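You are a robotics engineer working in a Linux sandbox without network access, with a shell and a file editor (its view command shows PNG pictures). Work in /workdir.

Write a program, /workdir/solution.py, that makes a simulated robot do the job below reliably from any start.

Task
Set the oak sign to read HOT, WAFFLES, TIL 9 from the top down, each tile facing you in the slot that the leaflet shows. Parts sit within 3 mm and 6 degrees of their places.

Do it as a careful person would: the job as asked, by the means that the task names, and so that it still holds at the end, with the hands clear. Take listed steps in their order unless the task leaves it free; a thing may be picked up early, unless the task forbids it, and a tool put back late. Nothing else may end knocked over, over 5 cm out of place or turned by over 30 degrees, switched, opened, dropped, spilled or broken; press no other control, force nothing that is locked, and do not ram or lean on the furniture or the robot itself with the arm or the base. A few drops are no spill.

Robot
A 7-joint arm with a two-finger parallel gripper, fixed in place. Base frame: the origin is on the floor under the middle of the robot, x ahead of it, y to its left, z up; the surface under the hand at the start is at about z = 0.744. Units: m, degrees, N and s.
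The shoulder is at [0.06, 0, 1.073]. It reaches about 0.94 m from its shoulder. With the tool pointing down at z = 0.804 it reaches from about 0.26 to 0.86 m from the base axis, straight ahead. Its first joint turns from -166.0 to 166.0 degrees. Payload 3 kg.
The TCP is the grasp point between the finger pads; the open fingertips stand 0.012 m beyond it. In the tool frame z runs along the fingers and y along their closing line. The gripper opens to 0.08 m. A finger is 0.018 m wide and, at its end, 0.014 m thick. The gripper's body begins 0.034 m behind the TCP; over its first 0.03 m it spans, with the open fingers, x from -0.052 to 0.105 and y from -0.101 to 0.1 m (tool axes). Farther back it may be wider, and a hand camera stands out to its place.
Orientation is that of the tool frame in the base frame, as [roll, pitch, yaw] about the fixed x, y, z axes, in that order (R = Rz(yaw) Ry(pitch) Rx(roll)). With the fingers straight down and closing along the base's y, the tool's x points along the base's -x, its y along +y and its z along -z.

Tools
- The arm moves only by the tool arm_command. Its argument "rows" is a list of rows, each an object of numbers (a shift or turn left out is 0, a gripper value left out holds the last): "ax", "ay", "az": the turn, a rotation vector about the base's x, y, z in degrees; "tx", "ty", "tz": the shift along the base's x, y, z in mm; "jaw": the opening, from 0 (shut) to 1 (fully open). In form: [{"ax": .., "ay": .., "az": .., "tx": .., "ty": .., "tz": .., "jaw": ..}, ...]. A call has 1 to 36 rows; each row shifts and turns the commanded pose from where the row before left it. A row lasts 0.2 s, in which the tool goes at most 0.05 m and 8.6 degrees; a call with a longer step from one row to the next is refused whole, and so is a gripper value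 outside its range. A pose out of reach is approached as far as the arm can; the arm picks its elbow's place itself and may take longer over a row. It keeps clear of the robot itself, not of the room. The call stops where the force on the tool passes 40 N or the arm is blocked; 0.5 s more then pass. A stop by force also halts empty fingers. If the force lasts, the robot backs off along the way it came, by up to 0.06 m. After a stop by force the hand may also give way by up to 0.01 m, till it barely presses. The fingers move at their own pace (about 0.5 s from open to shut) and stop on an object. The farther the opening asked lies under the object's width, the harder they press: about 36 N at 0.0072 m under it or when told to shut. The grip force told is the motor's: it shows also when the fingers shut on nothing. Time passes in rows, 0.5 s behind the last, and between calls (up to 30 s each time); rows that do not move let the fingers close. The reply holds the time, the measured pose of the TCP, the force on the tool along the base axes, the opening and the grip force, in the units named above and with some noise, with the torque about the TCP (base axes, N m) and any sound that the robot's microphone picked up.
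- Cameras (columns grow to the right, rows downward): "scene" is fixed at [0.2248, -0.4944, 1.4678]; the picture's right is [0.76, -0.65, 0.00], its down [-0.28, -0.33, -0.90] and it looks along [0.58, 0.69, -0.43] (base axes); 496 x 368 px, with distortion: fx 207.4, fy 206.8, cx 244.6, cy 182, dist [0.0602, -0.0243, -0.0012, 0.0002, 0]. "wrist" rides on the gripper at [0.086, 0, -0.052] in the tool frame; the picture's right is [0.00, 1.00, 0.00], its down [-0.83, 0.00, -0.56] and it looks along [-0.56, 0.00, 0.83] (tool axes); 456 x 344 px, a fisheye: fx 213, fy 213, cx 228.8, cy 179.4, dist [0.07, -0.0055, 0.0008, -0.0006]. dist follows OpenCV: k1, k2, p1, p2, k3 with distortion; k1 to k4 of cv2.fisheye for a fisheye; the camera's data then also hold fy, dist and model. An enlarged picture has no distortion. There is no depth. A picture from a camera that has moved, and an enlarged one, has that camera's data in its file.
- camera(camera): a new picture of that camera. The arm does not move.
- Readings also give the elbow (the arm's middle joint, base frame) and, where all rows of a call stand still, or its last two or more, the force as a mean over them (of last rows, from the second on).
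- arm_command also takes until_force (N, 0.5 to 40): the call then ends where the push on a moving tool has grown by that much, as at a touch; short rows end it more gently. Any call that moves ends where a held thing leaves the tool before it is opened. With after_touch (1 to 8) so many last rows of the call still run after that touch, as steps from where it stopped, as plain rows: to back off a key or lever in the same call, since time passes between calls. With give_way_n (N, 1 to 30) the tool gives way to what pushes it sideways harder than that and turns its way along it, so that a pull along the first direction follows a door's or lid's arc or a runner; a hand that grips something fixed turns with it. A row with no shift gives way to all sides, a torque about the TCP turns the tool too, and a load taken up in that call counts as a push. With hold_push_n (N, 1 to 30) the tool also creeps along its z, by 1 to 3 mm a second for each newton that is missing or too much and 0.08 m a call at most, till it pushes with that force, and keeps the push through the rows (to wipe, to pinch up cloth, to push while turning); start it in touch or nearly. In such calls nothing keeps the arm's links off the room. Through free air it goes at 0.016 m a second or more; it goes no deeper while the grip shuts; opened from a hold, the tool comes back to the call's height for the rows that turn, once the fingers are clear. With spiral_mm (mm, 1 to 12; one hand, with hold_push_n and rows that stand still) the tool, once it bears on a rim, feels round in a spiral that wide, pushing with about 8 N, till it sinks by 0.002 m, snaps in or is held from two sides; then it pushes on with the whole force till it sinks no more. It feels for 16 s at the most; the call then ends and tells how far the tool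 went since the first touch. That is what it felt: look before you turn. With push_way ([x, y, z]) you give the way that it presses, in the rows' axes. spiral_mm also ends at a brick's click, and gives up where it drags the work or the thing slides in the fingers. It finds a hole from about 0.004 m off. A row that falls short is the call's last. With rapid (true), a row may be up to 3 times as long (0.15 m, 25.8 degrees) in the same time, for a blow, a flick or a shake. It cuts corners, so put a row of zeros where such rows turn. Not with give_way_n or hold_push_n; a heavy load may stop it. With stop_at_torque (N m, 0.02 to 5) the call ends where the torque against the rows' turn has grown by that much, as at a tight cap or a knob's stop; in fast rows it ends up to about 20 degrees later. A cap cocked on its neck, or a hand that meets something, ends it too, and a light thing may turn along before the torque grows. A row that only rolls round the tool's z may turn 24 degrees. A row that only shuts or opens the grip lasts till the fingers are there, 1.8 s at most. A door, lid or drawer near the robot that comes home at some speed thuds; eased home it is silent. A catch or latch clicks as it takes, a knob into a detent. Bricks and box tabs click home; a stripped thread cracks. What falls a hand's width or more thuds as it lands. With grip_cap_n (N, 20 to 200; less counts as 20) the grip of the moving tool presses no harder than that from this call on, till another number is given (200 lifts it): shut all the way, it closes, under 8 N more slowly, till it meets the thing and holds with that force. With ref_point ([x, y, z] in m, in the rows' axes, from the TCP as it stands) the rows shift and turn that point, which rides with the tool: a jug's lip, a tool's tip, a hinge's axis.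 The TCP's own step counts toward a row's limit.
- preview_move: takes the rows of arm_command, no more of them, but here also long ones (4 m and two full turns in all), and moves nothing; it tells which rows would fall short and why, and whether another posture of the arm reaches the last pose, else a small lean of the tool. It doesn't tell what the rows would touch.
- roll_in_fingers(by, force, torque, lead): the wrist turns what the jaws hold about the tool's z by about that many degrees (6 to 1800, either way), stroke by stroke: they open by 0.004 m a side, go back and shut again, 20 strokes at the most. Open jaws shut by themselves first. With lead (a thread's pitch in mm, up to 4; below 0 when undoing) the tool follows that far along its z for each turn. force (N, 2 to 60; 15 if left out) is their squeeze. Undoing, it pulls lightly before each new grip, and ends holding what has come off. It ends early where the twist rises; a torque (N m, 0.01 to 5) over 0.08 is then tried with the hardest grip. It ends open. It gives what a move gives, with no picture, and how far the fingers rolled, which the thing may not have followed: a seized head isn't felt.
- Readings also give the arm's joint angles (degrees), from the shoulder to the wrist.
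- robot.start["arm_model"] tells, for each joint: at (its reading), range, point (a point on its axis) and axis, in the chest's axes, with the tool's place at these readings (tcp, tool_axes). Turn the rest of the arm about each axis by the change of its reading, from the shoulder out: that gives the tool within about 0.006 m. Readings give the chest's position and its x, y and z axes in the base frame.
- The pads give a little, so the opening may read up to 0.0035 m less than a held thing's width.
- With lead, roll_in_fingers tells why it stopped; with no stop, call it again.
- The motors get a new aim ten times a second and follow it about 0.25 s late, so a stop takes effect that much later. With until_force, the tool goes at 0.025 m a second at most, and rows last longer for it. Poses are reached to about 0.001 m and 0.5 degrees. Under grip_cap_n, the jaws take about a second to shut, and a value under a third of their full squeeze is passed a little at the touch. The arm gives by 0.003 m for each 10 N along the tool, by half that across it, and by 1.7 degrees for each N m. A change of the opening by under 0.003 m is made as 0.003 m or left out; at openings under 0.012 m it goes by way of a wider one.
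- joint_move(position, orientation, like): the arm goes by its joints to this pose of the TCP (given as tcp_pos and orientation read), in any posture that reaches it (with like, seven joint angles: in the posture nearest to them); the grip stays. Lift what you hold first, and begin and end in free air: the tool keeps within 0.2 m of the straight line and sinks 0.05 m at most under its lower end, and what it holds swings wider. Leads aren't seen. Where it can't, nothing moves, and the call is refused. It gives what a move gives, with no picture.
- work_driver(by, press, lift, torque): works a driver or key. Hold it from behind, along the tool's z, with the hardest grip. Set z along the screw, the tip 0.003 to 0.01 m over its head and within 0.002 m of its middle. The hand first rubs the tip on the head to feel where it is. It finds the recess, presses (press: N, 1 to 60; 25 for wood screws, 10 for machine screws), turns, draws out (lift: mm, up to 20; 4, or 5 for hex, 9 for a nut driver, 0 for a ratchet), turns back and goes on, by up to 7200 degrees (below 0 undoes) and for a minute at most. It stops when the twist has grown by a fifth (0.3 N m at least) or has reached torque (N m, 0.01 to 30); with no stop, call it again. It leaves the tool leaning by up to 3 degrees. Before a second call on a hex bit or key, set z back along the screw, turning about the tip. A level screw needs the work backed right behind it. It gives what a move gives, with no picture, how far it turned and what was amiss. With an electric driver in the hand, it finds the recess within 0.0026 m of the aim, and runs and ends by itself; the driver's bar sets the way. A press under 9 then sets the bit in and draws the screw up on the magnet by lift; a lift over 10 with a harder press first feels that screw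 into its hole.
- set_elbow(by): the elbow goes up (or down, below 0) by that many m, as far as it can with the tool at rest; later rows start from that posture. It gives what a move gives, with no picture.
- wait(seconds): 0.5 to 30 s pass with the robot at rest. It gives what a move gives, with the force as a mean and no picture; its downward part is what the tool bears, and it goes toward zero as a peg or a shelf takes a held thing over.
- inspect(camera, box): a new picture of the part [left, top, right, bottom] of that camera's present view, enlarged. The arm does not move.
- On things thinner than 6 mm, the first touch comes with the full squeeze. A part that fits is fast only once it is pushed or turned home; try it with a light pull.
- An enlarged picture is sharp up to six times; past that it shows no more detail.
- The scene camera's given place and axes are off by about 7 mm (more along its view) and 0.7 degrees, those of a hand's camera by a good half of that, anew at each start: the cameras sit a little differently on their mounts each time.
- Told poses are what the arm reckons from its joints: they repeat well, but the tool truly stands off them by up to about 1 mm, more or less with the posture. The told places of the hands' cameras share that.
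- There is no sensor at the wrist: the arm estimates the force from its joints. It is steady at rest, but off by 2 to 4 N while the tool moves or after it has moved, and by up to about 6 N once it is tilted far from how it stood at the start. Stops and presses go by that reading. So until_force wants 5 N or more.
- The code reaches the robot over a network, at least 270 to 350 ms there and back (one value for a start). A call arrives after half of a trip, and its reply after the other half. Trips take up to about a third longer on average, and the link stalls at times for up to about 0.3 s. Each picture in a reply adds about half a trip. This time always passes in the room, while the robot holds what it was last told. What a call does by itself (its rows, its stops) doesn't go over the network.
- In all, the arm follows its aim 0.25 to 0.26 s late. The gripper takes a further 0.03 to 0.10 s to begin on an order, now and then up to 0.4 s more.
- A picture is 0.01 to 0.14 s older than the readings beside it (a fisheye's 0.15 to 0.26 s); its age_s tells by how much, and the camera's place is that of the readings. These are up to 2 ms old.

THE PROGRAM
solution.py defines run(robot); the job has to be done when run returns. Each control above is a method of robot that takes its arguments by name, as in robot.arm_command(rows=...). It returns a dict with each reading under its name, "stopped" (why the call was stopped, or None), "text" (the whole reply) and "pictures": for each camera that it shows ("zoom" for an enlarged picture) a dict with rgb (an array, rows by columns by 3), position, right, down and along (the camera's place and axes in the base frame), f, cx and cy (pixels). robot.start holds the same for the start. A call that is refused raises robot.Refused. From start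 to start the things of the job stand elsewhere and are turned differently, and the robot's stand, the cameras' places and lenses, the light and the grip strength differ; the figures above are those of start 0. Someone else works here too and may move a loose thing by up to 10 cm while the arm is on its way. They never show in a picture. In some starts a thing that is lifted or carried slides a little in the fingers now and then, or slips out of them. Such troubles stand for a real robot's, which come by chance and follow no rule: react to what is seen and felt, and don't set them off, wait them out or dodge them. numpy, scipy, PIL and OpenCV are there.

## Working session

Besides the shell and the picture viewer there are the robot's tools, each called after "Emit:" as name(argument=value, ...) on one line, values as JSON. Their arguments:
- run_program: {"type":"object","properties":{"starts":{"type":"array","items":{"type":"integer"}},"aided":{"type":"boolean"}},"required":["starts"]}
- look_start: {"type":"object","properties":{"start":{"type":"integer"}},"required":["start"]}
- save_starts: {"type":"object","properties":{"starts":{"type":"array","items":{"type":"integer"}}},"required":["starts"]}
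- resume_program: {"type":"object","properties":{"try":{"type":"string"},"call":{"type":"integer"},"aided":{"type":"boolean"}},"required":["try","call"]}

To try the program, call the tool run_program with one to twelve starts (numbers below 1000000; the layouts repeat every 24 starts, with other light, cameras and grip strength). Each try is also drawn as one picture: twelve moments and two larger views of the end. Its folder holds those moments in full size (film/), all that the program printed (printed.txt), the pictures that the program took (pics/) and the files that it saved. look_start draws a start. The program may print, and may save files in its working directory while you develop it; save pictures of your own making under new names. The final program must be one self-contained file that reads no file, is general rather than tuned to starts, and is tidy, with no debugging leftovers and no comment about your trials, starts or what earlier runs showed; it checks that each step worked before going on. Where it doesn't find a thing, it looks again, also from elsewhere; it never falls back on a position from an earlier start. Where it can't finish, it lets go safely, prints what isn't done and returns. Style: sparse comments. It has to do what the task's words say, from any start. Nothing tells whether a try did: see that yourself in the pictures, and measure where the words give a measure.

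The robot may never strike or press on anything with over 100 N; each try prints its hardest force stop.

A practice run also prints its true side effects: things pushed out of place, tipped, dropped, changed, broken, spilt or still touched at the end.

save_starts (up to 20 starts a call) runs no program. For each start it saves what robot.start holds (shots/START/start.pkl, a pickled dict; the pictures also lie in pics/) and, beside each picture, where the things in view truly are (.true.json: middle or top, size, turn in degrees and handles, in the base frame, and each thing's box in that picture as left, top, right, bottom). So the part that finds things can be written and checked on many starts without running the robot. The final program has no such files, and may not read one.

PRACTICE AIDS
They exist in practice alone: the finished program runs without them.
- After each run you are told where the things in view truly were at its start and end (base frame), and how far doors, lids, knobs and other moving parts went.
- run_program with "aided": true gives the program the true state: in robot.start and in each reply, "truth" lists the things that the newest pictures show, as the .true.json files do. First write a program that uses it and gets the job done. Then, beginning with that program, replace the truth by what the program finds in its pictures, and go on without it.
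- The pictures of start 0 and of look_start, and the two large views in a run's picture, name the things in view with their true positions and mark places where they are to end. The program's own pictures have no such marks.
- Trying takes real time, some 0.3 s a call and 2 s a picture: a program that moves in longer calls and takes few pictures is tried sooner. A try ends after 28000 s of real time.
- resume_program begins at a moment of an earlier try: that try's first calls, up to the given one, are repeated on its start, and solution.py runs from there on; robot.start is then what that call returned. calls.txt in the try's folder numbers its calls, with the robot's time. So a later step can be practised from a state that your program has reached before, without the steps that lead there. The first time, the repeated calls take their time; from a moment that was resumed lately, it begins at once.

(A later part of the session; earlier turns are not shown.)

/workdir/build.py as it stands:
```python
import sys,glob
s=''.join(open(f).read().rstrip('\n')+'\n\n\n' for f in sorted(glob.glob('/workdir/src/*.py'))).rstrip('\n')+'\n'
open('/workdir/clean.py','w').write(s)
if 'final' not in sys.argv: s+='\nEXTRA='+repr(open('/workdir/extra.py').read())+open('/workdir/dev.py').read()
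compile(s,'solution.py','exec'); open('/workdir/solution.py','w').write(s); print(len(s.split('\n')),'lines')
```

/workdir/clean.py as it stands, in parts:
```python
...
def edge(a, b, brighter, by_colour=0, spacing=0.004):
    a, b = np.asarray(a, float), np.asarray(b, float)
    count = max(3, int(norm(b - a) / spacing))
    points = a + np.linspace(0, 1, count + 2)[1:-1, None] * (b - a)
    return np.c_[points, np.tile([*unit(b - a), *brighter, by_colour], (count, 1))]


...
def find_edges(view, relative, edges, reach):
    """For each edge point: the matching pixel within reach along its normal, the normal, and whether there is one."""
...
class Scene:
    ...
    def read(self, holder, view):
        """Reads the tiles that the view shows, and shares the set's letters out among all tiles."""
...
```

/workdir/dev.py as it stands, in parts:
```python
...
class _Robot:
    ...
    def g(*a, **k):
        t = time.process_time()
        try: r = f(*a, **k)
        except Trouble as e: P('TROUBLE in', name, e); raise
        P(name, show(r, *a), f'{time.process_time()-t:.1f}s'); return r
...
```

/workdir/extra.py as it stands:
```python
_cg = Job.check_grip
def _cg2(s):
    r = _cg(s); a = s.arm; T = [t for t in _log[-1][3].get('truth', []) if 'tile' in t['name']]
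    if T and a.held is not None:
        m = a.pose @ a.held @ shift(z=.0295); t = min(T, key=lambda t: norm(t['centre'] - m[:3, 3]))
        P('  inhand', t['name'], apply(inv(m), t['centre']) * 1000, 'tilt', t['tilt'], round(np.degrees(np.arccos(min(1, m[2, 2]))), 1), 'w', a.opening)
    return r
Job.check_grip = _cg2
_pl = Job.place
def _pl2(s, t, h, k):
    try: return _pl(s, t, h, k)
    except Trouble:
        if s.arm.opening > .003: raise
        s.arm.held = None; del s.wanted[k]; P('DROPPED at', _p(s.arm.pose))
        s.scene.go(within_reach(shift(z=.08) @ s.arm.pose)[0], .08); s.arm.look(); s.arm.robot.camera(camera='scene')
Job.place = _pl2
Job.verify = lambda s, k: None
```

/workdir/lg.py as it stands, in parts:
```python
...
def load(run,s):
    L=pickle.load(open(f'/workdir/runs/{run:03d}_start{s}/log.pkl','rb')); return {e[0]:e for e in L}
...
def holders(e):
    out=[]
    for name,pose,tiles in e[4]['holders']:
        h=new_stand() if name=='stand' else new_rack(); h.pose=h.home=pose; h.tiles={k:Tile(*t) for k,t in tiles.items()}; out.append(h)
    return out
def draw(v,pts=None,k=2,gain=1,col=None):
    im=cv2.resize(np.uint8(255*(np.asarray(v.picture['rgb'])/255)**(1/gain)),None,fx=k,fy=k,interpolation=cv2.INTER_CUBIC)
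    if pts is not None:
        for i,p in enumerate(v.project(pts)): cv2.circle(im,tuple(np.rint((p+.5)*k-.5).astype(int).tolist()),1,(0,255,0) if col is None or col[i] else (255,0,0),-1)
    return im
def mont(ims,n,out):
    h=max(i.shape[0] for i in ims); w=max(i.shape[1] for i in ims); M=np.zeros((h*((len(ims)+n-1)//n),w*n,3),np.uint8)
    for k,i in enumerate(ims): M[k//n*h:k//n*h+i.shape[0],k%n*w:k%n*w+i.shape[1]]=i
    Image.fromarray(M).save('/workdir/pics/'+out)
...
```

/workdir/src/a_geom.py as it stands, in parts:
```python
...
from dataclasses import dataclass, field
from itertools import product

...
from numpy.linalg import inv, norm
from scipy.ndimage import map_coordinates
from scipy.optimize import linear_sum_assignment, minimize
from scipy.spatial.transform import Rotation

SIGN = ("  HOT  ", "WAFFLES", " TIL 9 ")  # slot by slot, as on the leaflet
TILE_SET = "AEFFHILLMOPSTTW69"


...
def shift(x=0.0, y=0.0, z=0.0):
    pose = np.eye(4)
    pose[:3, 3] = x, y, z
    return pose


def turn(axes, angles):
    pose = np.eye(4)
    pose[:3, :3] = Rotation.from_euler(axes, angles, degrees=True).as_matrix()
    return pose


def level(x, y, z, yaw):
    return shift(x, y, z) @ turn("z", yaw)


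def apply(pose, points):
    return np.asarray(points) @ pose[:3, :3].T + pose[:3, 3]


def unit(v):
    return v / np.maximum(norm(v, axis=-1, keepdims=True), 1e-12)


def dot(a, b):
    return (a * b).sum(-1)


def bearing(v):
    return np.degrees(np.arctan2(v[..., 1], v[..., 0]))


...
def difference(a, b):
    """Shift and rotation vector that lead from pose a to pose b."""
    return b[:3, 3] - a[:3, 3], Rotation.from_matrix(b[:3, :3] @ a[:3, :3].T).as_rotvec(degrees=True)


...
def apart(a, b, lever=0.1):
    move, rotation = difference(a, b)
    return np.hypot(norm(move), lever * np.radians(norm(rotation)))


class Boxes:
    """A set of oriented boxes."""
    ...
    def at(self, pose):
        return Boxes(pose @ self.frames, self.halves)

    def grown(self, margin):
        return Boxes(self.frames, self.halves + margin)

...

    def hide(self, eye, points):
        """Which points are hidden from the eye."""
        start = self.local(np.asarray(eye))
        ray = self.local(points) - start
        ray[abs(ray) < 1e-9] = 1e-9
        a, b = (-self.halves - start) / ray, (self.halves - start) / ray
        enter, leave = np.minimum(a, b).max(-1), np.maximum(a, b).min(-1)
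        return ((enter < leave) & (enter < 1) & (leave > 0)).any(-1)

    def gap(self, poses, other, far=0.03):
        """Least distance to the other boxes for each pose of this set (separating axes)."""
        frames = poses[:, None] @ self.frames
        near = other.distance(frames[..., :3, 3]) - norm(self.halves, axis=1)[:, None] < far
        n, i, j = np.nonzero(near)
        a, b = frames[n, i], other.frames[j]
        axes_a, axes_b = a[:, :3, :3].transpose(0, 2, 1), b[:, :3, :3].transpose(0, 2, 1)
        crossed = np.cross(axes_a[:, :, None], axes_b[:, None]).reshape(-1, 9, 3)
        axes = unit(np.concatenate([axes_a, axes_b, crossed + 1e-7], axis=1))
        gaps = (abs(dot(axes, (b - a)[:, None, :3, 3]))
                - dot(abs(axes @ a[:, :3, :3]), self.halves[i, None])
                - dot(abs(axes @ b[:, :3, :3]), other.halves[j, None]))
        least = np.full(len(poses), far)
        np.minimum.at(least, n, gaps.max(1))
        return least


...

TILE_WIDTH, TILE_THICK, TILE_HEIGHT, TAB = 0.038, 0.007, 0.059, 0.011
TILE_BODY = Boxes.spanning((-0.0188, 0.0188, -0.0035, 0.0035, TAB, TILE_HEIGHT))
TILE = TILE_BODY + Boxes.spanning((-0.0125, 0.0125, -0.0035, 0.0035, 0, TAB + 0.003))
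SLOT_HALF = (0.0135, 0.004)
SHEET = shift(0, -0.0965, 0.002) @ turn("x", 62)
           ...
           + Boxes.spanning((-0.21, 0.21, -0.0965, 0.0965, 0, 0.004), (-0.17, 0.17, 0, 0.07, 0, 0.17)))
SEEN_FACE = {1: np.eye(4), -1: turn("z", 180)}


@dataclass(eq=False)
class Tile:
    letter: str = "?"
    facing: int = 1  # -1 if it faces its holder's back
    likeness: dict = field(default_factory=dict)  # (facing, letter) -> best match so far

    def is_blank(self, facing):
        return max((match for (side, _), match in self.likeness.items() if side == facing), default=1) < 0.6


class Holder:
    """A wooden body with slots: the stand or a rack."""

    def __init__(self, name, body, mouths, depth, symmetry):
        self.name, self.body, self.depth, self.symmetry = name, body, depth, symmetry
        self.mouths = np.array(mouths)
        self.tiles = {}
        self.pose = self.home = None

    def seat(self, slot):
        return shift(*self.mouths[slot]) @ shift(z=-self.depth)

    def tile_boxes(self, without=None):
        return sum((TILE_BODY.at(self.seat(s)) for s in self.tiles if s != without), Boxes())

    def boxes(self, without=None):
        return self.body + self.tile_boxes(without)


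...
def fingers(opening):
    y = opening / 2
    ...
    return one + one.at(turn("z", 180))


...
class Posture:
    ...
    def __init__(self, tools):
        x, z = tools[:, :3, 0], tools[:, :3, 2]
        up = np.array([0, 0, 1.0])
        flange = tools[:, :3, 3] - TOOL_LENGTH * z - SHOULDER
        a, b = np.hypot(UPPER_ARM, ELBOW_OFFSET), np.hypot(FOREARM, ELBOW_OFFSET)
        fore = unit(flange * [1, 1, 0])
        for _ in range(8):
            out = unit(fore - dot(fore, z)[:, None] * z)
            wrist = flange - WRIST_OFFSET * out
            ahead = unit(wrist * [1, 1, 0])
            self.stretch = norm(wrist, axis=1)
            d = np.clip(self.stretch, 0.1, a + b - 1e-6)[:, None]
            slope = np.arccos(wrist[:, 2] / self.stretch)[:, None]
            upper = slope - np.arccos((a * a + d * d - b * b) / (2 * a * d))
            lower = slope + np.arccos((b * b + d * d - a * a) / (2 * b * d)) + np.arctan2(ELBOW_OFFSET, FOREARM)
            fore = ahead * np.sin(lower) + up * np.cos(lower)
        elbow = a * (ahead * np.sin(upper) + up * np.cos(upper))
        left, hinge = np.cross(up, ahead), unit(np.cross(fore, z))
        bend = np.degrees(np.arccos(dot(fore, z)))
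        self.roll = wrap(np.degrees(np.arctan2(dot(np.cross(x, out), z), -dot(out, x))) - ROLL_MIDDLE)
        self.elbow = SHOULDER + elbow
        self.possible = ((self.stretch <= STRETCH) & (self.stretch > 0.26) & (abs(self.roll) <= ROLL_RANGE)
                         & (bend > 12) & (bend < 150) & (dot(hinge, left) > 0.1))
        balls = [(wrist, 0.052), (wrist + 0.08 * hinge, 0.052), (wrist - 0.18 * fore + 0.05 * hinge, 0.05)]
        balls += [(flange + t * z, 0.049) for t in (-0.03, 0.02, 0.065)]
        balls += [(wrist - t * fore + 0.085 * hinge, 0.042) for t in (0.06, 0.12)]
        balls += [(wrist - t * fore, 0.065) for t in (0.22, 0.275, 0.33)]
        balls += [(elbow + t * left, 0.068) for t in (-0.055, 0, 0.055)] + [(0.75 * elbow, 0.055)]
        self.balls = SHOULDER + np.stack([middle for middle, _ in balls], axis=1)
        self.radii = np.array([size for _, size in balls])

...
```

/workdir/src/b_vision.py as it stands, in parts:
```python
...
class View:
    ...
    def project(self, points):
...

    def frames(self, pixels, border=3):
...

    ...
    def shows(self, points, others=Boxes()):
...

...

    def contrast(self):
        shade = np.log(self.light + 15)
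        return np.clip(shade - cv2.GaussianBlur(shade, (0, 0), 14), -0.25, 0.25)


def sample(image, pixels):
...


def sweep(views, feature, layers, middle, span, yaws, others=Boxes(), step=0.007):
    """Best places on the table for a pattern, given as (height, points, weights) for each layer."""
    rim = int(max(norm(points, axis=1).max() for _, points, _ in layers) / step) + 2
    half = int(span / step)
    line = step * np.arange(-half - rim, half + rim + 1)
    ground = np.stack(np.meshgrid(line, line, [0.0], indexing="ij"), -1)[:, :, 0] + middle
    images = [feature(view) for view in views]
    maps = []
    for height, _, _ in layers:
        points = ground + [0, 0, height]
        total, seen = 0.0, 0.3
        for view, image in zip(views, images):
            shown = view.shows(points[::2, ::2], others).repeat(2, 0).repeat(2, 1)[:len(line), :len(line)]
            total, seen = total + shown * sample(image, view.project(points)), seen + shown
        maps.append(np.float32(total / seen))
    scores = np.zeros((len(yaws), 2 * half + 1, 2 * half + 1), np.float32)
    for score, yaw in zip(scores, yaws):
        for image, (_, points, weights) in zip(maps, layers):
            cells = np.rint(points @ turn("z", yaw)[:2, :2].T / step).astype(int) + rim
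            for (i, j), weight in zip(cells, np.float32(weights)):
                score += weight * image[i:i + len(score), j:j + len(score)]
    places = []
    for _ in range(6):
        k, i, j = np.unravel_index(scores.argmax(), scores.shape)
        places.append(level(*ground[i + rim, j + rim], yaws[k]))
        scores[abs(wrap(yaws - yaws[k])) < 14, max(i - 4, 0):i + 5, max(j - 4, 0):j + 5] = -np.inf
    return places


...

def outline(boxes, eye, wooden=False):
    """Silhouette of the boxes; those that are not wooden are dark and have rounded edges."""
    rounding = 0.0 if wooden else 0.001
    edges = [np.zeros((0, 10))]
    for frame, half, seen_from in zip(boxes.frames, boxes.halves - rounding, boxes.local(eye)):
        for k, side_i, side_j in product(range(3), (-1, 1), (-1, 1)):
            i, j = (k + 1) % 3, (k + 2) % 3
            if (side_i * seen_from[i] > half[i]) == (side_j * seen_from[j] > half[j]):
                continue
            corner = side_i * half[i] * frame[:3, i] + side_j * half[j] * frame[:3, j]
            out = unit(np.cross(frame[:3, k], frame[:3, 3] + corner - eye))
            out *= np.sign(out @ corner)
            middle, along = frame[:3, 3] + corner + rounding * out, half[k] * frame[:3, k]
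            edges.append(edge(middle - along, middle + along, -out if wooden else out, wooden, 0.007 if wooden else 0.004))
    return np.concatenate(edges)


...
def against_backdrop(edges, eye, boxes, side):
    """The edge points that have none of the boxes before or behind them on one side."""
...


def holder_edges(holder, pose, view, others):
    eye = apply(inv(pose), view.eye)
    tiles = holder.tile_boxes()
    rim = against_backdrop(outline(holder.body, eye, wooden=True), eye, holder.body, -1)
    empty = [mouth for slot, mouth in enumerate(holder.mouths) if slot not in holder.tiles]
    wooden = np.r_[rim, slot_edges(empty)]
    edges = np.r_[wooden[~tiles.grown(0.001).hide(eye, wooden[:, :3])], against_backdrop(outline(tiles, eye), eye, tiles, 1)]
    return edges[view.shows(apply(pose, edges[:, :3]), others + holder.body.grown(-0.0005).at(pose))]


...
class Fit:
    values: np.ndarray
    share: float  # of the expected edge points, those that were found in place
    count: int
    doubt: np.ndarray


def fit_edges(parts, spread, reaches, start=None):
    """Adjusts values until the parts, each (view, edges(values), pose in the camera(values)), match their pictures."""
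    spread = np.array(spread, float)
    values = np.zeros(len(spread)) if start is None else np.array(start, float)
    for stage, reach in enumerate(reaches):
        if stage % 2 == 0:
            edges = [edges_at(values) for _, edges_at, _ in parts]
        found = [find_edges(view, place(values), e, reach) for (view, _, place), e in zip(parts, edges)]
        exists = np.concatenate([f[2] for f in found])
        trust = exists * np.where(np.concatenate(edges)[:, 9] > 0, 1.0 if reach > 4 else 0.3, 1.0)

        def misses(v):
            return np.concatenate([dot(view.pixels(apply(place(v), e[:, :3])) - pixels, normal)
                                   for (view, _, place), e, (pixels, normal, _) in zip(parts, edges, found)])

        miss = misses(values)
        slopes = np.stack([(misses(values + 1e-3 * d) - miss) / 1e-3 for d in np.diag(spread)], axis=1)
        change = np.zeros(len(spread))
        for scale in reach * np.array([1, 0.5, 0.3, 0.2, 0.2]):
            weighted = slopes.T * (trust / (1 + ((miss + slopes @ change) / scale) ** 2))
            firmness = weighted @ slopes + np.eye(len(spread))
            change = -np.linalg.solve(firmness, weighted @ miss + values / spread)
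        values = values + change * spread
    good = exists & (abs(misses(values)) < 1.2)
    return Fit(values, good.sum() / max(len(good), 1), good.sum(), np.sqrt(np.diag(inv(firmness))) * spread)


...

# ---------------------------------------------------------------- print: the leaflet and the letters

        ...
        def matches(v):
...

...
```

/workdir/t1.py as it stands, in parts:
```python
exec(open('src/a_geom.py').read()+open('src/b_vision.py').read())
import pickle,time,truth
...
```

```bash
cd /workdir && python - <<'E'
import re
def sub(s,a,b):
    assert a in s,a
    return s.replace(a,b)
s=open('src/a_geom.py').read()
s=sub(s,'from scipy.ndimage import map_coordinates\nfrom scipy.optimize import linear_sum_assignment, minimize\n','from scipy.ndimage import map_coordinates\nfrom scipy.optimize import minimize\nfrom scipy.spatial import ConvexHull\n')
s=sub(s,'TILE_SET = "AEFFHILLMOPSTTW69"\n','WANTED = {slot: letter for slot, letter in enumerate("".join(SIGN)) if letter != " "}\n')
a=s.index('    def hide('); b=s.index('    def gap(')
s=s[:a]+'''    def corners(self):
        signs = np.array(list(product((-1, 1), repeat=3)))
        return np.concatenate([apply(frame, signs * half) for frame, half in zip(self.frames, self.halves)])

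    def top(self, points):
        """Height of the highest box over or under each point; for level boxes."""
        over = (abs(self.local(points)) <= self.halves)[..., :2].all(-1)
        return (over * (self.frames[:, 2, 3] + self.halves[:, 2])).max(-1)

    def first_hit(self, eye, points):
        """At what share of the way from the eye to each point a box is met."""
        start = self.local(np.asarray(eye))
        ray = self.local(points) - start
        ray[abs(ray) < 1e-9] = 1e-9
        a, b = (-self.halves - start) / ray, (self.halves - start) / ray
        enter, leave = np.minimum(a, b).max(-1), np.maximum(a, b).min(-1)
        return np.where((enter < leave) & (leave > 0), enter, np.inf).min(-1, initial=np.inf)

    def hide(self, eye, points):
        return self.first_hit(eye, points) < 1

'''+s[b:]
s=sub(s,'''def apply(pose, points):
    return np.asarray(points) @ pose[:3, :3].T + pose[:3, 3]
''','''def shifts(moves):
    poses = np.tile(np.eye(4), (len(moves), 1, 1))
    poses[:, :np.shape(moves)[1], 3] = moves
    return poses


def square(span, step):
    """A level grid of points round the origin."""
    line = step * np.arange(-round(span / step), round(span / step) + 1)
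    return np.stack(np.meshgrid(line, line, [0.0], indexing="ij"), -1)[:, :, 0]


def apply(pose, points):
    return np.asarray(points) @ pose[:3, :3].T + pose[:3, 3]
''')
s=sub(s,'0.038, 0.007, 0.059, 0.011','0.038, 0.007, 0.059, 0.012')
s=sub(s,'SLOT_HALF =','TILE_MIDDLE = shift(z=0.032)\nSLOT_HALF =')
a=s.index('@dataclass(eq=False)\nclass Tile'); b=s.index('class Holder')
s=s[:a]+'''@dataclass(eq=False)
class Tile:
    letter: str = "?"
    facing: int = 1  # -1 if it faces its holder's back
    likeness: dict = field(default_factory=dict)  # (facing, letter) -> best match so far

    def note(self, facing, matches):
        for letter, match in matches.items():
            self.likeness[facing, letter] = max(match, self.likeness.get((facing, letter), -1))
        if matches:
            second, first = sorted(self.likeness, key=self.likeness.get)[-2:]
            if self.likeness[first] > max(0.8, self.likeness[second] + 0.05):
                self.facing, self.letter = first

    def is_blank(self, facing):
        return max((match for (side, _), match in self.likeness.items() if side == facing), default=1) < 0.6


'''+s[b:]
s=sub(s,'SEEN_FACE = {1: np.eye(4), -1: turn("z", 180)}\n','FACINGS = (1, -1)\n')
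s=sub(s,'''    def seat(self, slot):
        return shift(*self.mouths[slot]) @ shift(z=-self.depth)
''','''    def seat(self, slot, facing=1):
        return shift(*self.mouths[slot]) @ shift(z=-self.depth) @ np.diag([facing, facing, 1, 1])
''')
s=sub(s,'''        fore = unit(flange * [1, 1, 0])
        for _ in range(8):
            out = unit(fore - dot(fore, z)[:, None] * z)
''','''        fore = ahead = unit(flange * [1, 1, 0])
        for _ in range(5):
            forward = unit(np.cross(z, np.cross(up, ahead)))
            aside = np.cross(z, forward)
            out = unit(np.maximum(dot(fore, forward), 0.3)[:, None] * forward + dot(fore, aside)[:, None] * aside)
''')
s=sub(s,'''unit(np.cross(fore, z))
        bend = np.degrees(np.arccos(dot(fore, z)))
''','''np.cross(out, z)
        bend = np.degrees(np.arctan2(dot(fore, out), dot(fore, z)))
''')
s=sub(s,'(bend > 12) & (bend < 150) & (dot(hinge, left) > 0.1))','(bend > -22) & (bend < 150) & (abs(dot(fore, hinge)) < 0.2) & (z[:, 2] < -0.6))')
open('src/a_geom.py','w').write(s)

s=open('src/b_vision.py').read()
s=sub(s,'''    line = step * np.arange(-half - rim, half + rim + 1)
    ground = np.stack(np.meshgrid(line, line, [0.0], indexing="ij"), -1)[:, :, 0] + middle
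''','''    ground = square(step * (half + rim), step) + middle
''')
s=sub(s,'[:len(line), :len(line)]','[:len(ground), :len(ground)]')
s=sub(s,'''    edges = np.r_[wooden[~tiles.grown(0.001).hide(eye, wooden[:, :3])], against_backdrop(outline(tiles, eye), eye, tiles, 1)]
''','''    dark = against_backdrop(outline(tiles, eye), eye, tiles, 1)
    edges = np.r_[wooden[~tiles.grown(0.001).hide(eye, wooden[:, :3])], dark[~holder.body.grown(0.0015).hide(eye, dark[:, :3])]]
''')
s=sub(s,'def outline(boxes, eye, wooden=False):','def outline(boxes, eye, wooden=False, spacing=0.004):')
s=sub(s,'wooden, 0.007 if wooden else 0.004))','wooden, spacing))')
s=sub(s,'eye, wooden=True)','eye, wooden=True, spacing=0.007)')
s=sub(s,'''    def contrast(self):''','''    def shade(self, points, table):
        """How light the points look against the given points of the table's top; wood counts as light."""
        pixels, table = self.project(points), self.project(table)
        light, yellow = (np.median(sample(image, table) if len(table) else image) for image in (self.light, self.yellow))
        shade = sample(self.light, pixels) / light
        return np.float32(np.minimum(shade + 3 * np.maximum((sample(self.yellow, pixels) - shade * yellow) / light - 0.1, 0), 1))

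    def contrast(self):''')
s=sub(s,'''# ---------------------------------------------------------------- print:''','''# ---------------------------------------------------------------- a loose tile

TILE_POINTS = np.array([(x, 0, z) for x in np.linspace(-0.016, 0.016, 5) for z in np.linspace(0.003, 0.056, 8)
                        if z > TAB or abs(x) < 0.013]) - TILE_MIDDLE[:3, 3]


def fit_tile(guess, views, spread, solid=Boxes(), dark=Boxes(), pivot=TILE_MIDDLE, reaches=(8, 5, 3, 2)):
    """Fits a tile's outline where nothing solid hides it and nothing dark stands behind it."""
    def pose(v):
        return guess @ pivot @ shift(*v[:3]) @ turn("xyz", v[3:]) @ inv(pivot)

    def edges(view, v):
        eye = apply(inv(pose(v)), view.eye)
        rim = against_backdrop(outline(TILE, eye, spacing=0.001), eye, TILE + dark.at(inv(pose(v))), 1)
        return rim[view.shows(apply(pose(v), rim[:, :3]), solid)]

    fit = fit_edges([(view, partial(edges, view), lambda v, view=view: inv(view.camera) @ pose(v)) for view in views],
                    spread, reaches)
    return pose(fit.values), fit


def bare_table(view, middle, ground, dark):
    points = square(0.25, 0.015).reshape(-1, 3) + [*middle[:2], ground.top(np.zeros(3)) + 0.004]
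    return points[view.shows(points, ground.grown(0.003) + dark)]


def dark_spots(views, middle, span, ground, dark):
    """Dark patches of a tile's size on the ground, the likeliest first."""
    points = square(span, 0.005) + middle
    points[..., 2] = ground.top(points) + 0.005
    total, seen = 0.0, 0.3
    for view in views:
        shown = view.shows(points, ground + dark.grown(0.002))
        shade = np.where(shown, view.shade(points, bare_table(view, middle, ground, dark)), np.float32(0))
        shade = cv2.morphologyEx(np.where(shown, shade, np.float32(0.9)), cv2.MORPH_OPEN, np.ones((3, 3)))
        backdrop = cv2.morphologyEx(shade, cv2.MORPH_CLOSE, np.ones((17, 17)))
        total, seen = total + shown * np.clip((np.minimum(backdrop - 0.15, 0.75) - shade) / 0.2, 0, 1), seen + shown
    darkness = np.float32(total / seen)
    score = cv2.GaussianBlur(darkness, (0, 0), 2.5) - cv2.GaussianBlur(darkness, (0, 0), 12)
    score -= 0.7 * norm((points - middle)[..., :2], axis=-1) * score
    spots = []
    while len(spots) < 3 and score.max() > 0.12:
        spots.append(points[np.unravel_index(score.argmax(), score.shape)])
        score[norm((points - spots[-1])[..., :2], axis=-1) < 0.06] = 0
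    return spots


def tile_matcher(view, spot, ground, dark):
    """A function that tells how well tiles with their middles at given poses cover what is dark round the spot."""
    distance, ahead = norm(spot - view.eye), unit(spot - view.eye)
    frame = shift(*view.eye)
    across = unit(np.cross(view.camera[:3, 1], ahead))
    frame[:3, :3] = np.c_[across, np.cross(ahead, across), ahead]
    patch = apply(frame, square(0.09, 0.001) + [0, 0, distance])
    shade = view.shade(patch, bare_table(view, spot, ground, dark))
    shade = cv2.morphologyEx(shade, cv2.MORPH_OPEN, cv2.getStructuringElement(cv2.MORPH_ELLIPSE, (9, 9)))
    telling = view.shows(patch) & np.isinf(dark.grown(0.002).first_hit(view.eye, patch))
    evidence = cv2.GaussianBlur(telling * np.clip((0.68 - shade) / 0.12, -1, 1), (0, 0), 2)
    depth = distance * ground.first_hit(view.eye, patch)

    def match(poses, points):
        local = apply(inv(frame), points)
        cells = tuple(np.moveaxis(np.clip(1000 * distance * local[..., :2] / local[..., 2:] + 90.5, 0, 180).astype(int), -1, 0))
        return (evidence[cells] * (local[..., 2] < depth[cells] + 0.01)).mean(1) * (abs(poses[:, :3, 1] @ ahead) + 0.2)

    return match


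def find_tile(views, spot, ground, dark):
    """The pose, however it lies or leans, of a tile near the spot, and the share of its outline that is seen."""
    matchers = [tile_matcher(view, spot, ground, dark) for view in views]
    random = np.random.default_rng(0)

    def scores(poses):
        points = TILE_POINTS @ poses[:, :3, :3].transpose(0, 2, 1) + poses[:, None, :3, 3]
        height = points[..., 2] - ground.top(points)
        unlikely = 60 * np.clip(0.002 - height, 0, 0.01).mean(1) + 10 * np.maximum(height.min(1) - 0.008, 0)
        return np.mean([match(poses, points) for match in matchers], axis=0) - unlikely

    def shaken(poses, size):
        change = shifts(random.normal(0, size, (len(poses), 3)))
        change[:, :3, :3] = Rotation.from_rotvec(random.normal(0, 45 * size, (len(poses), 3))).as_matrix()
        return poses @ change

    poses = shifts(spot + random.normal([0, 0, 0.012], 0.014, (4000, 3)))
    poses[:, :3, :3] = Rotation.from_quat(random.normal(size=(4000, 4))).as_matrix()
    poses[:1000, :3, :3] = Rotation.from_euler("xz", [(90, yaw) for yaw in random.uniform(0, 360, 1000)], degrees=True).as_matrix()
    poses[:1000, 2, 3] = ground.top(poses[:1000, :3, 3]) + TILE_THICK / 2
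    first = scores(poses)
    poses = poses[np.r_[np.argsort(-first[:1000])[:10], 1000 + np.argsort(-first[1000:])[:40]]]
    for size in np.geomspace(0.005, 0.0007, 12):
        family = np.concatenate([poses, shaken(np.tile(poses, (24, 1, 1)), size)])
        poses = family.reshape(25, -1, 4, 4)[scores(family).reshape(25, -1).argmax(0), range(len(poses))]
    guesses = []
    for pose in poses[np.argsort(-scores(poses))]:
        if len(guesses) < 8 and all(apart(pose, other, 0.03) > 0.006 for other in guesses):
            guesses += [pose, pose @ turn("y", 180) @ shift(z=0.002)]
            poses = poses
    solid = ground.grown(-0.002)
    fits = [fit_tile(guess @ inv(TILE_MIDDLE), views, [0.004] * 3 + [8] * 3, solid, dark) for guess in guesses]
    cover = scores(np.array([pose @ TILE_MIDDLE for pose, _ in fits]))
    pose, fit = fits[np.argmax(cover + [fit.share for _, fit in fits])]
    middle = (pose @ TILE_MIDDLE)[:3, 3]
    lying = ground.top(middle) + TILE_THICK / 2
    if abs(pose[2, 1]) > 0.995 and abs(middle[2] - lying) < 0.003:
        flat = level(*middle[:2], lying, bearing(pose[:3, 2]) + 90) @ turn("x", 90) @ inv(TILE_MIDDLE)
        pose, fit = fit_tile(flat, views, [0.002, 1e-5, 0.002, 0.01, 3, 0.01], solid, dark, reaches=(4, 3, 2))
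    return pose, fit.share * (fit.count > 80) * (cover.max() > 0.15)


# ---------------------------------------------------------------- print:''')
s=sub(s,'''        if len(guesses) < 8 and all(apart(pose, other, 0.03) > 0.006 for other in guesses):
            guesses += [pose, pose @ turn("y", 180) @ shift(z=0.002)]
            poses = poses
''','''        twins = (pose, pose @ turn("z", 180))
        if len(guesses) < 8 and all(apart(twin, other, 0.03) > 0.006 for twin, other in product(twins, guesses)):
            guesses += [pose, pose @ turn("y", 180) @ shift(z=0.003)]
''')
s=sub(s,'''        shade = np.where(shown, view.shade(points, bare_table(view, middle, ground, dark)), np.float32(0))
''','''        shade = view.shade(points, bare_table(view, middle, ground, dark))
''')
s=sub(s,'''    count: int
    doubt: np.ndarray
''','''    count: int
''')
s=sub(s,', good.sum(), np.sqrt(np.diag(inv(firmness))) * spread)',', good.sum())')
open('src/b_vision.py','w').write(s)
s=open('src/a_geom.py').read()
s=sub(s,'from itertools','from functools import partial\nfrom itertools')
open('src/a_geom.py','w').write(s)
E
python build.py; cat > t5.py <<'E'
from lg import *
import sys
rows=[]
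for s in (13,25,33,37,49,61,73,81,85):
    L=load(11,s)
    for n,e in L.items():
        if e[1]=='inspect' and 'check_grip' in e[2] and e[4]['opening']>.004 and L[n-1][1]=='inspect':
            v=view(e); v.held=Boxes(); held=e[4]['held']; H=holders(e); g=v.tool@held
            dark=sum((h.tile_boxes().at(h.pose) for h in H),fingers(v.opening).at(v.tool))
            piv=shift(*apply(inv(held),[0,0,.005]))
            p,f=fit_tile(g,[v],[.0003,.0005,.004,1,2,.5],dark=dark,pivot=piv,reaches=(24,12,6,3,2))
            m=g@shift(z=.0295); t=min([t for t in e[3]['truth'] if 'tile' in t['name']],key=lambda t:norm(t['centre']-m[:3,3]))
            d=inv(m)@p@shift(z=.0295); tr=apply(inv(m),t['centre'])*1000
            rows.append([s,n,*tr,*d[:3,3]*1000,*difference(np.eye(4),d)[1],f.share])
R=np.array(rows); E=R[:,5:8]-R[:,2:5]
print(len(R),'mean',E.mean(0),'std',E.std(0),'raw',R[:,2:5].mean(0),R[:,2:5].std(0),'rot',R[:,8:11].mean(0),R[:,8:11].std(0),np.percentile(R[:,-1],[0,5,50]))
print(R[(abs(R[:,4])>2)|(abs(R[:,7])>2)|(abs(R[:,9])>2)])
E
python t5.py
```

```text
1275 lines
111 mean [-0.68  0.18 -0.47] std [0.69 0.65 0.93] raw [ 0.21 -0.06  0.48] [0.75 0.56 1.27] rot [ 0.19  0.98 -0.44] [0.47 0.68 0.83] [0.43 0.62 0.77]
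[[ 13.   190.    -0.66  -0.56  -1.93  -0.59   0.69  -2.52  -0.02   1.12  -2.09   0.89]
 [ 13.   218.    -0.91  -0.55  -3.63   1.19   0.5    2.43  -0.08  -2.57  -2.15   0.61]
 [ 33.    55.     1.08  -0.3    1.92  -0.83   0.2    3.5   -0.14   2.7    1.04   0.43]
 [ 33.    69.     0.74  -1.14   2.46  -0.73  -0.51   2.51   0.46   1.98  -1.21   0.78]
 [ 37.    36.    -2.04  -0.16   1.09  -1.02  -0.01   0.38   0.44   3.12  -0.49   0.89]
 [ 37.   150.    -1.06  -0.32   1.35  -0.73   0.04   0.22   0.54   2.1   -0.56   0.9 ]
 [ 37.   164.     0.21   0.13   2.3   -0.34   0.07   0.96   0.44   0.87  -0.54   0.89]
 [ 49.    46.     0.05   0.12   2.12  -0.44  -0.04   1.95   0.05   0.91  -0.14   0.77]
 [ 49.   106.    -0.63   0.64  -2.72  -0.8    0.24  -3.07   0.77   1.38  -0.31   0.71]
 [ 49.   208.     0.77   0.06  -1.84  -0.6    0.08  -2.13   0.31   1.    -0.06   0.64]
 [ 73.    64.    -0.84  -0.6    0.17  -0.88  -0.05  -0.11  -0.12   2.05   0.1    0.73]
 [ 73.    92.    -0.03  -0.1   -4.7    0.3    0.94  -2.58   0.18  -0.65  -2.79   0.74]
 [ 73.   134.     0.64  -0.61  -5.33  -0.55   0.39  -5.41   0.48   0.89  -0.98   0.67]
 [ 73.   221.    -0.66  -0.22  -0.01  -0.95  -0.36  -0.02  -0.15   2.08   0.55   0.61]
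 [ 81.   135.     0.7    0.12  -0.53  -0.83  -0.12   0.57   0.42   2.77  -0.17   0.78]
 [ 85.    46.    -0.7   -0.31   2.05  -0.47  -0.14   1.     0.12   1.41  -0.36   0.71]
 [ 85.   118.    -0.16  -0.35  -2.34  -0.42   0.15  -3.1    0.51   0.56  -0.48   0.7 ]
 [ 85.   174.    -0.62  -0.52  -2.58  -0.61  -0.27  -3.14   0.2    0.95   0.6    0.76]
 [ 85.   218.    -1.01   0.18   1.29  -1.19  -0.01  -0.63   0.36   2.04   0.45   0.62]]
```

```bash
cd /workdir && cat > t6.py <<'E'
from lg import *
ims=[]
for s,n in ((13,218),(33,55),(73,92),(37,36),(73,221),(85,218)):
    e=load(11,s)[n]
    v=view(e); v.held=Boxes(); held=e[4]['held']; H=holders(e); g=v.tool@held
    dark=sum((h.tile_boxes().at(h.pose) for h in H),fingers(v.opening).at(v.tool))
    p,f=fit_tile(g,[v],[.0003,.0005,.004,1,2,.5],dark=dark,pivot=shift(*apply(inv(held),[0,0,.005])),reaches=(24,12,6,3,2))
    eye=apply(inv(p),v.eye); E=against_backdrop(outline(TILE,eye,spacing=.001),eye,TILE+dark.at(inv(p)),1); E=E[v.shows(apply(p,E[:,:3]))]
    px,nm,ok=find_edges(v,inv(v.camera)@p,E,2); ok&=abs(dot(px-v.project(apply(p,E[:,:3])),nm))<1.2
    ims.append(draw(v,apply(p,E[:,:3]),2,1.5,ok)[:,330:590])
mont(ims,6,'o1.png')
E
python t6.py
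```

```text
(no output)
```

View /workdir/pics/o1.png

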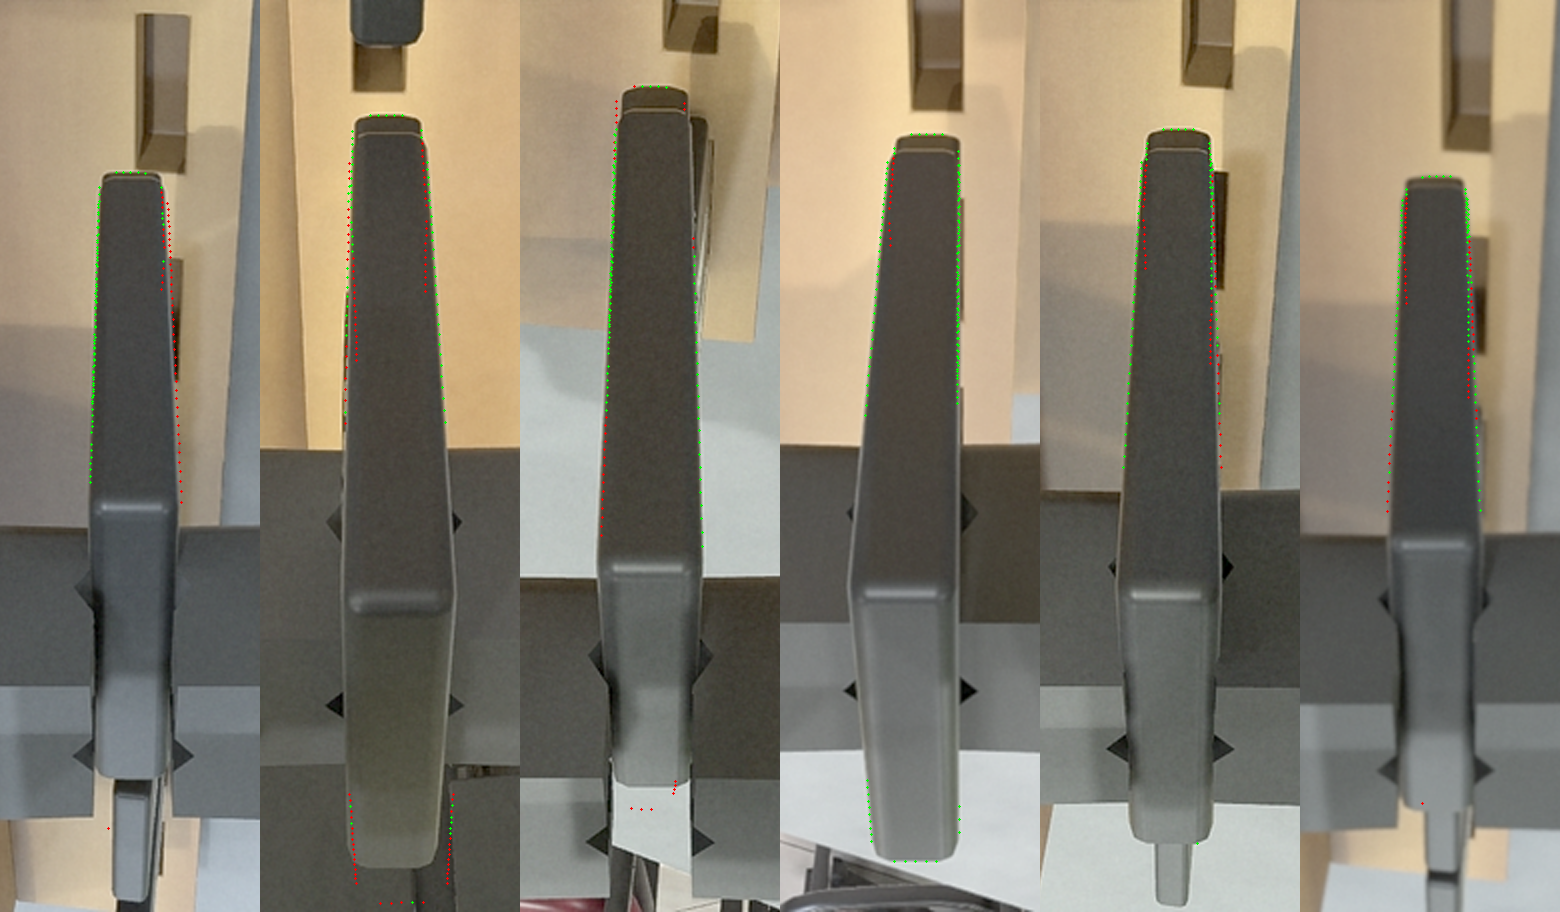

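```bash
cd /workdir && sed -i 's/(-0.0125, 0.0125, -0.0035, 0.0035, 0, TAB + 0.003)/(-0.013, 0.013, -0.0035, 0.0035, 0, TAB + 0.003)/' src/a_geom.py && python build.py && sed -i 's/\[.0003,.0005,.004,1,2,.5\]/[1e-6,.0003,.004,.3,.001,.001]/' t5.py && python t5.py
```

```text
1275 lines
111 mean [-0.21  0.02  0.3 ] std [0.75 0.53 1.18] raw [ 0.21 -0.06  0.48] [0.75 0.56 1.27] rot [ 0.12  0.   -0.  ] [0.36 0.   0.  ] [0.53 0.56 0.69]
[[ 13.   118.    -0.69  -0.99   0.23  -0.    -0.21   2.7   -0.18   0.    -0.     0.62]
 [ 13.   132.    -0.54  -0.78   1.48  -0.    -0.16   2.45   0.07   0.    -0.     0.66]
 [ 13.   190.    -0.66  -0.56  -1.93  -0.    -0.06  -2.19   0.04   0.    -0.     0.69]
 [ 13.   218.    -0.91  -0.55  -3.63  -0.    -0.17  -0.15   0.02  -0.    -0.     0.59]
 [ 25.   222.     0.1    0.94   0.37  -0.     0.25   3.     0.55   0.    -0.     0.55]
 [ 33.    55.     1.08  -0.3    1.92  -0.    -0.09   5.2    0.02   0.    -0.     0.53]
 [ 33.    69.     0.74  -1.14   2.46   0.    -0.05   1.96   0.03   0.    -0.     0.55]
 [ 37.   134.    -0.58  -0.24   1.62  -0.    -0.43   2.83  -0.41   0.    -0.     0.74]
 [ 37.   150.    -1.06  -0.32   1.35  -0.    -0.08   2.29   0.86   0.    -0.     0.74]
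 [ 37.   164.     0.21   0.13   2.3   -0.     0.12   1.18   0.41   0.    -0.     0.65]
 [ 49.    46.     0.05   0.12   2.12  -0.    -0.1    2.23  -0.05   0.    -0.     0.75]
 [ 49.   106.    -0.63   0.64  -2.72  -0.     0.07  -2.6    0.61   0.    -0.     0.68]
 [ 49.   134.     0.31  -0.59   0.29  -0.    -0.34   2.37  -0.32   0.    -0.     0.66]
 [ 49.   162.     0.79   0.81   1.55  -0.    -0.03   2.19   0.09   0.     0.     0.75]
 [ 49.   222.     0.46  -0.06   0.7   -0.    -0.     2.46   0.11   0.     0.     0.64]
 [ 61.   134.     0.08   0.23   0.83  -0.     0.18   2.01   0.25   0.    -0.     0.64]
 [ 73.    92.    -0.03  -0.1   -4.7   -0.     0.04   1.59   0.28  -0.    -0.     0.78]
 [ 73.   134.     0.64  -0.61  -5.33  -0.    -0.01  -3.4    0.2    0.    -0.     0.65]
 [ 73.   221.    -0.66  -0.22  -0.01  -0.    -0.2    2.84   0.01   0.    -0.     0.57]
 [ 85.    46.    -0.7   -0.31   2.05  -0.    -0.22   1.34  -0.07   0.    -0.     0.66]
 [ 85.   118.    -0.16  -0.35  -2.34  -0.    -0.07  -1.41   0.17   0.    -0.     0.73]
 [ 85.   174.    -0.62  -0.52  -2.58  -0.    -0.13  -2.78   0.11   0.     0.     0.69]
 [ 85.   218.    -1.01   0.18   1.29  -0.     0.18   3.02   0.21   0.     0.     0.55]]
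```

```bash
cd /workdir && cat > t5.py <<'E'
from lg import *
import sys
def fit_slide(view, guess, pivot, dark, spread, bias=(0,0)):
    def pose(v): return guess @ pivot @ shift(v[0], 0, v[1]) @ turn("y", v[2]) @ inv(pivot)
    side = np.sign(apply(inv(guess), view.eye)[0])
    def across(x, z, brighter): return edge((side * x, -0.0025, z), (side * x, 0.0025, z), (side * brighter[0], 0, brighter[1]), spacing=0.0005)
    def edges(v):
        eye = apply(inv(pose(v)), view.eye)
        tip = outline(TILE, eye, spacing=0.0005)
        tip = against_backdrop(tip[(abs(tip[:, 4]) > 0.9) & (tip[:, 2] < 0.02)], eye, TILE + dark.at(inv(pose(v))), 1)
        tip[:,:3]+=tip[:,6:9]*bias[0]
        return np.r_[tip, across(0.0188, 0.0584+bias[1], (-1, 1))]
    fit = fit_edges([(view, edges, lambda v: inv(view.camera) @ pose(v))], spread, (45, 20, 8, 3))
    return pose(fit.values), fit
D=[]
for s in (13,25,33,37,49,61,73,81,85):
    L=load(11,s)
    D+=[(s,n,e) for n,e in L.items() if e[1]=='inspect' and 'check_grip' in e[2] and e[4]['opening']>.004 and L[n-1][1]=='inspect']
for bias in ((0,0),(0,-.0005),(.0004,-.0005)):
  rows=[]
  for s,n,e in D:
            v=view(e); v.held=Boxes(); held=e[4]['held']; H=holders(e); g=v.tool@held
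            dark=sum((h.tile_boxes().at(h.pose) for h in H),Boxes())
            p,f=fit_slide(v,g,shift(*apply(inv(held),[0,0,.005])),dark,[.0005,.003,1],bias)
            m=g@shift(z=.0295); t=min([t for t in e[3]['truth'] if 'tile' in t['name']],key=lambda t:norm(t['centre']-m[:3,3]))
            d=inv(m)@p@shift(z=.0295); tr=apply(inv(m),t['centre'])*1000
            rows.append([s,n,*tr,*d[:3,3]*1000,*difference(np.eye(4),d)[1],f.share,f.count,(inv(g)@p)[0,3]*1000])
  R=np.array(rows); E=R[:,5:8]-R[:,2:5]
  print(len(R),'mean',E.mean(0),'std',E.std(0),'raw',R[:,2:5].mean(0),R[:,2:5].std(0),'rot',R[:,9].mean(0),R[:,9].std(0),np.percentile(R[:,-3],[0,5,50]),'foot x',R[:,-1].mean(),R[:,-1].std())
print(R[(abs(R[:,4])>2.5)|(abs(E[:,2])>1.5)|(abs(R[:,9])>2)][:,[0,1,2,4,5,7,9,11,12,13]])
E
python t5.py
```

```text
111 mean [-0.64  0.06  0.24] std [0.68 0.56 0.65] raw [ 0.21 -0.06  0.48] [0.75 0.56 1.27] rot 0.8712424848978402 0.3236374479479015 [0.43 0.7  1.  ] foot x -0.8789323306456828 0.32375995570208765
111 mean [-0.5   0.06  0.61] std [0.68 0.56 0.65] raw [ 0.21 -0.06  0.48] [0.75 0.56 1.27] rot 0.5717371789761272 0.2936152159364291 [0.57 0.67 1.  ] foot x -0.5904492995483085 0.28868035600724085
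111 mean [-0.71  0.06  0.76] std [0.68 0.56 0.65] raw [ 0.21 -0.06  0.48] [0.75 0.56 1.27] rot 0.9898059213443967 0.3401770687658806 [0.47 0.77 1.  ] foot x -1.010009219276802 0.34339868273724805
[[ 13.    88.    -1.43   1.91  -0.17   3.77   1.     1.    30.    -0.69]
 [ 13.   218.    -0.91  -3.63  -0.62  -1.19   1.21   1.    20.    -1.24]
 [ 25.   104.     0.91  -0.33  -0.43   1.17   0.71   1.    20.    -0.8 ]
 [ 25.   222.     0.1    0.37  -0.71   2.03   1.16   1.    20.    -1.31]
 [ 37.    36.    -2.04   1.09  -0.85   2.62   1.88   1.    20.    -1.82]
 [ 37.    92.    -0.72   0.85  -0.37   2.8    1.39   0.6   18.    -1.08]
 [ 49.    90.    -0.1    0.86  -0.29   3.35   1.24   0.7   21.    -0.93]
 [ 49.   106.    -0.63  -2.72  -0.59  -1.11   1.13   1.    20.    -1.17]
 [ 73.    50.    -0.12  -0.02  -0.49   1.53   1.05   0.95  19.    -1.03]
 [ 73.    64.    -0.84   0.17  -0.63   1.8    1.33   0.9   18.    -1.31]
 [ 73.    92.    -0.03  -4.7   -0.89  -3.74   1.78   1.    20.    -1.8 ]
 [ 73.   134.     0.64  -5.33  -0.45  -3.86   0.98   1.    20.    -0.95]
 [ 73.   221.    -0.66  -0.01  -0.68   2.02   1.28   1.    20.    -1.34]
 [ 81.    72.     1.48  -0.56  -0.48   1.25   1.09   0.9   18.    -1.04]
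 [ 81.   104.     1.37  -0.57  -0.48   1.21   0.81   1.    20.    -0.89]
 [ 85.    88.    -0.03   0.29  -0.37   1.96   1.33   0.67  20.    -1.05]
 [ 85.   174.    -0.62  -2.58  -0.65  -1.93   1.29   1.    20.    -1.32]]
```

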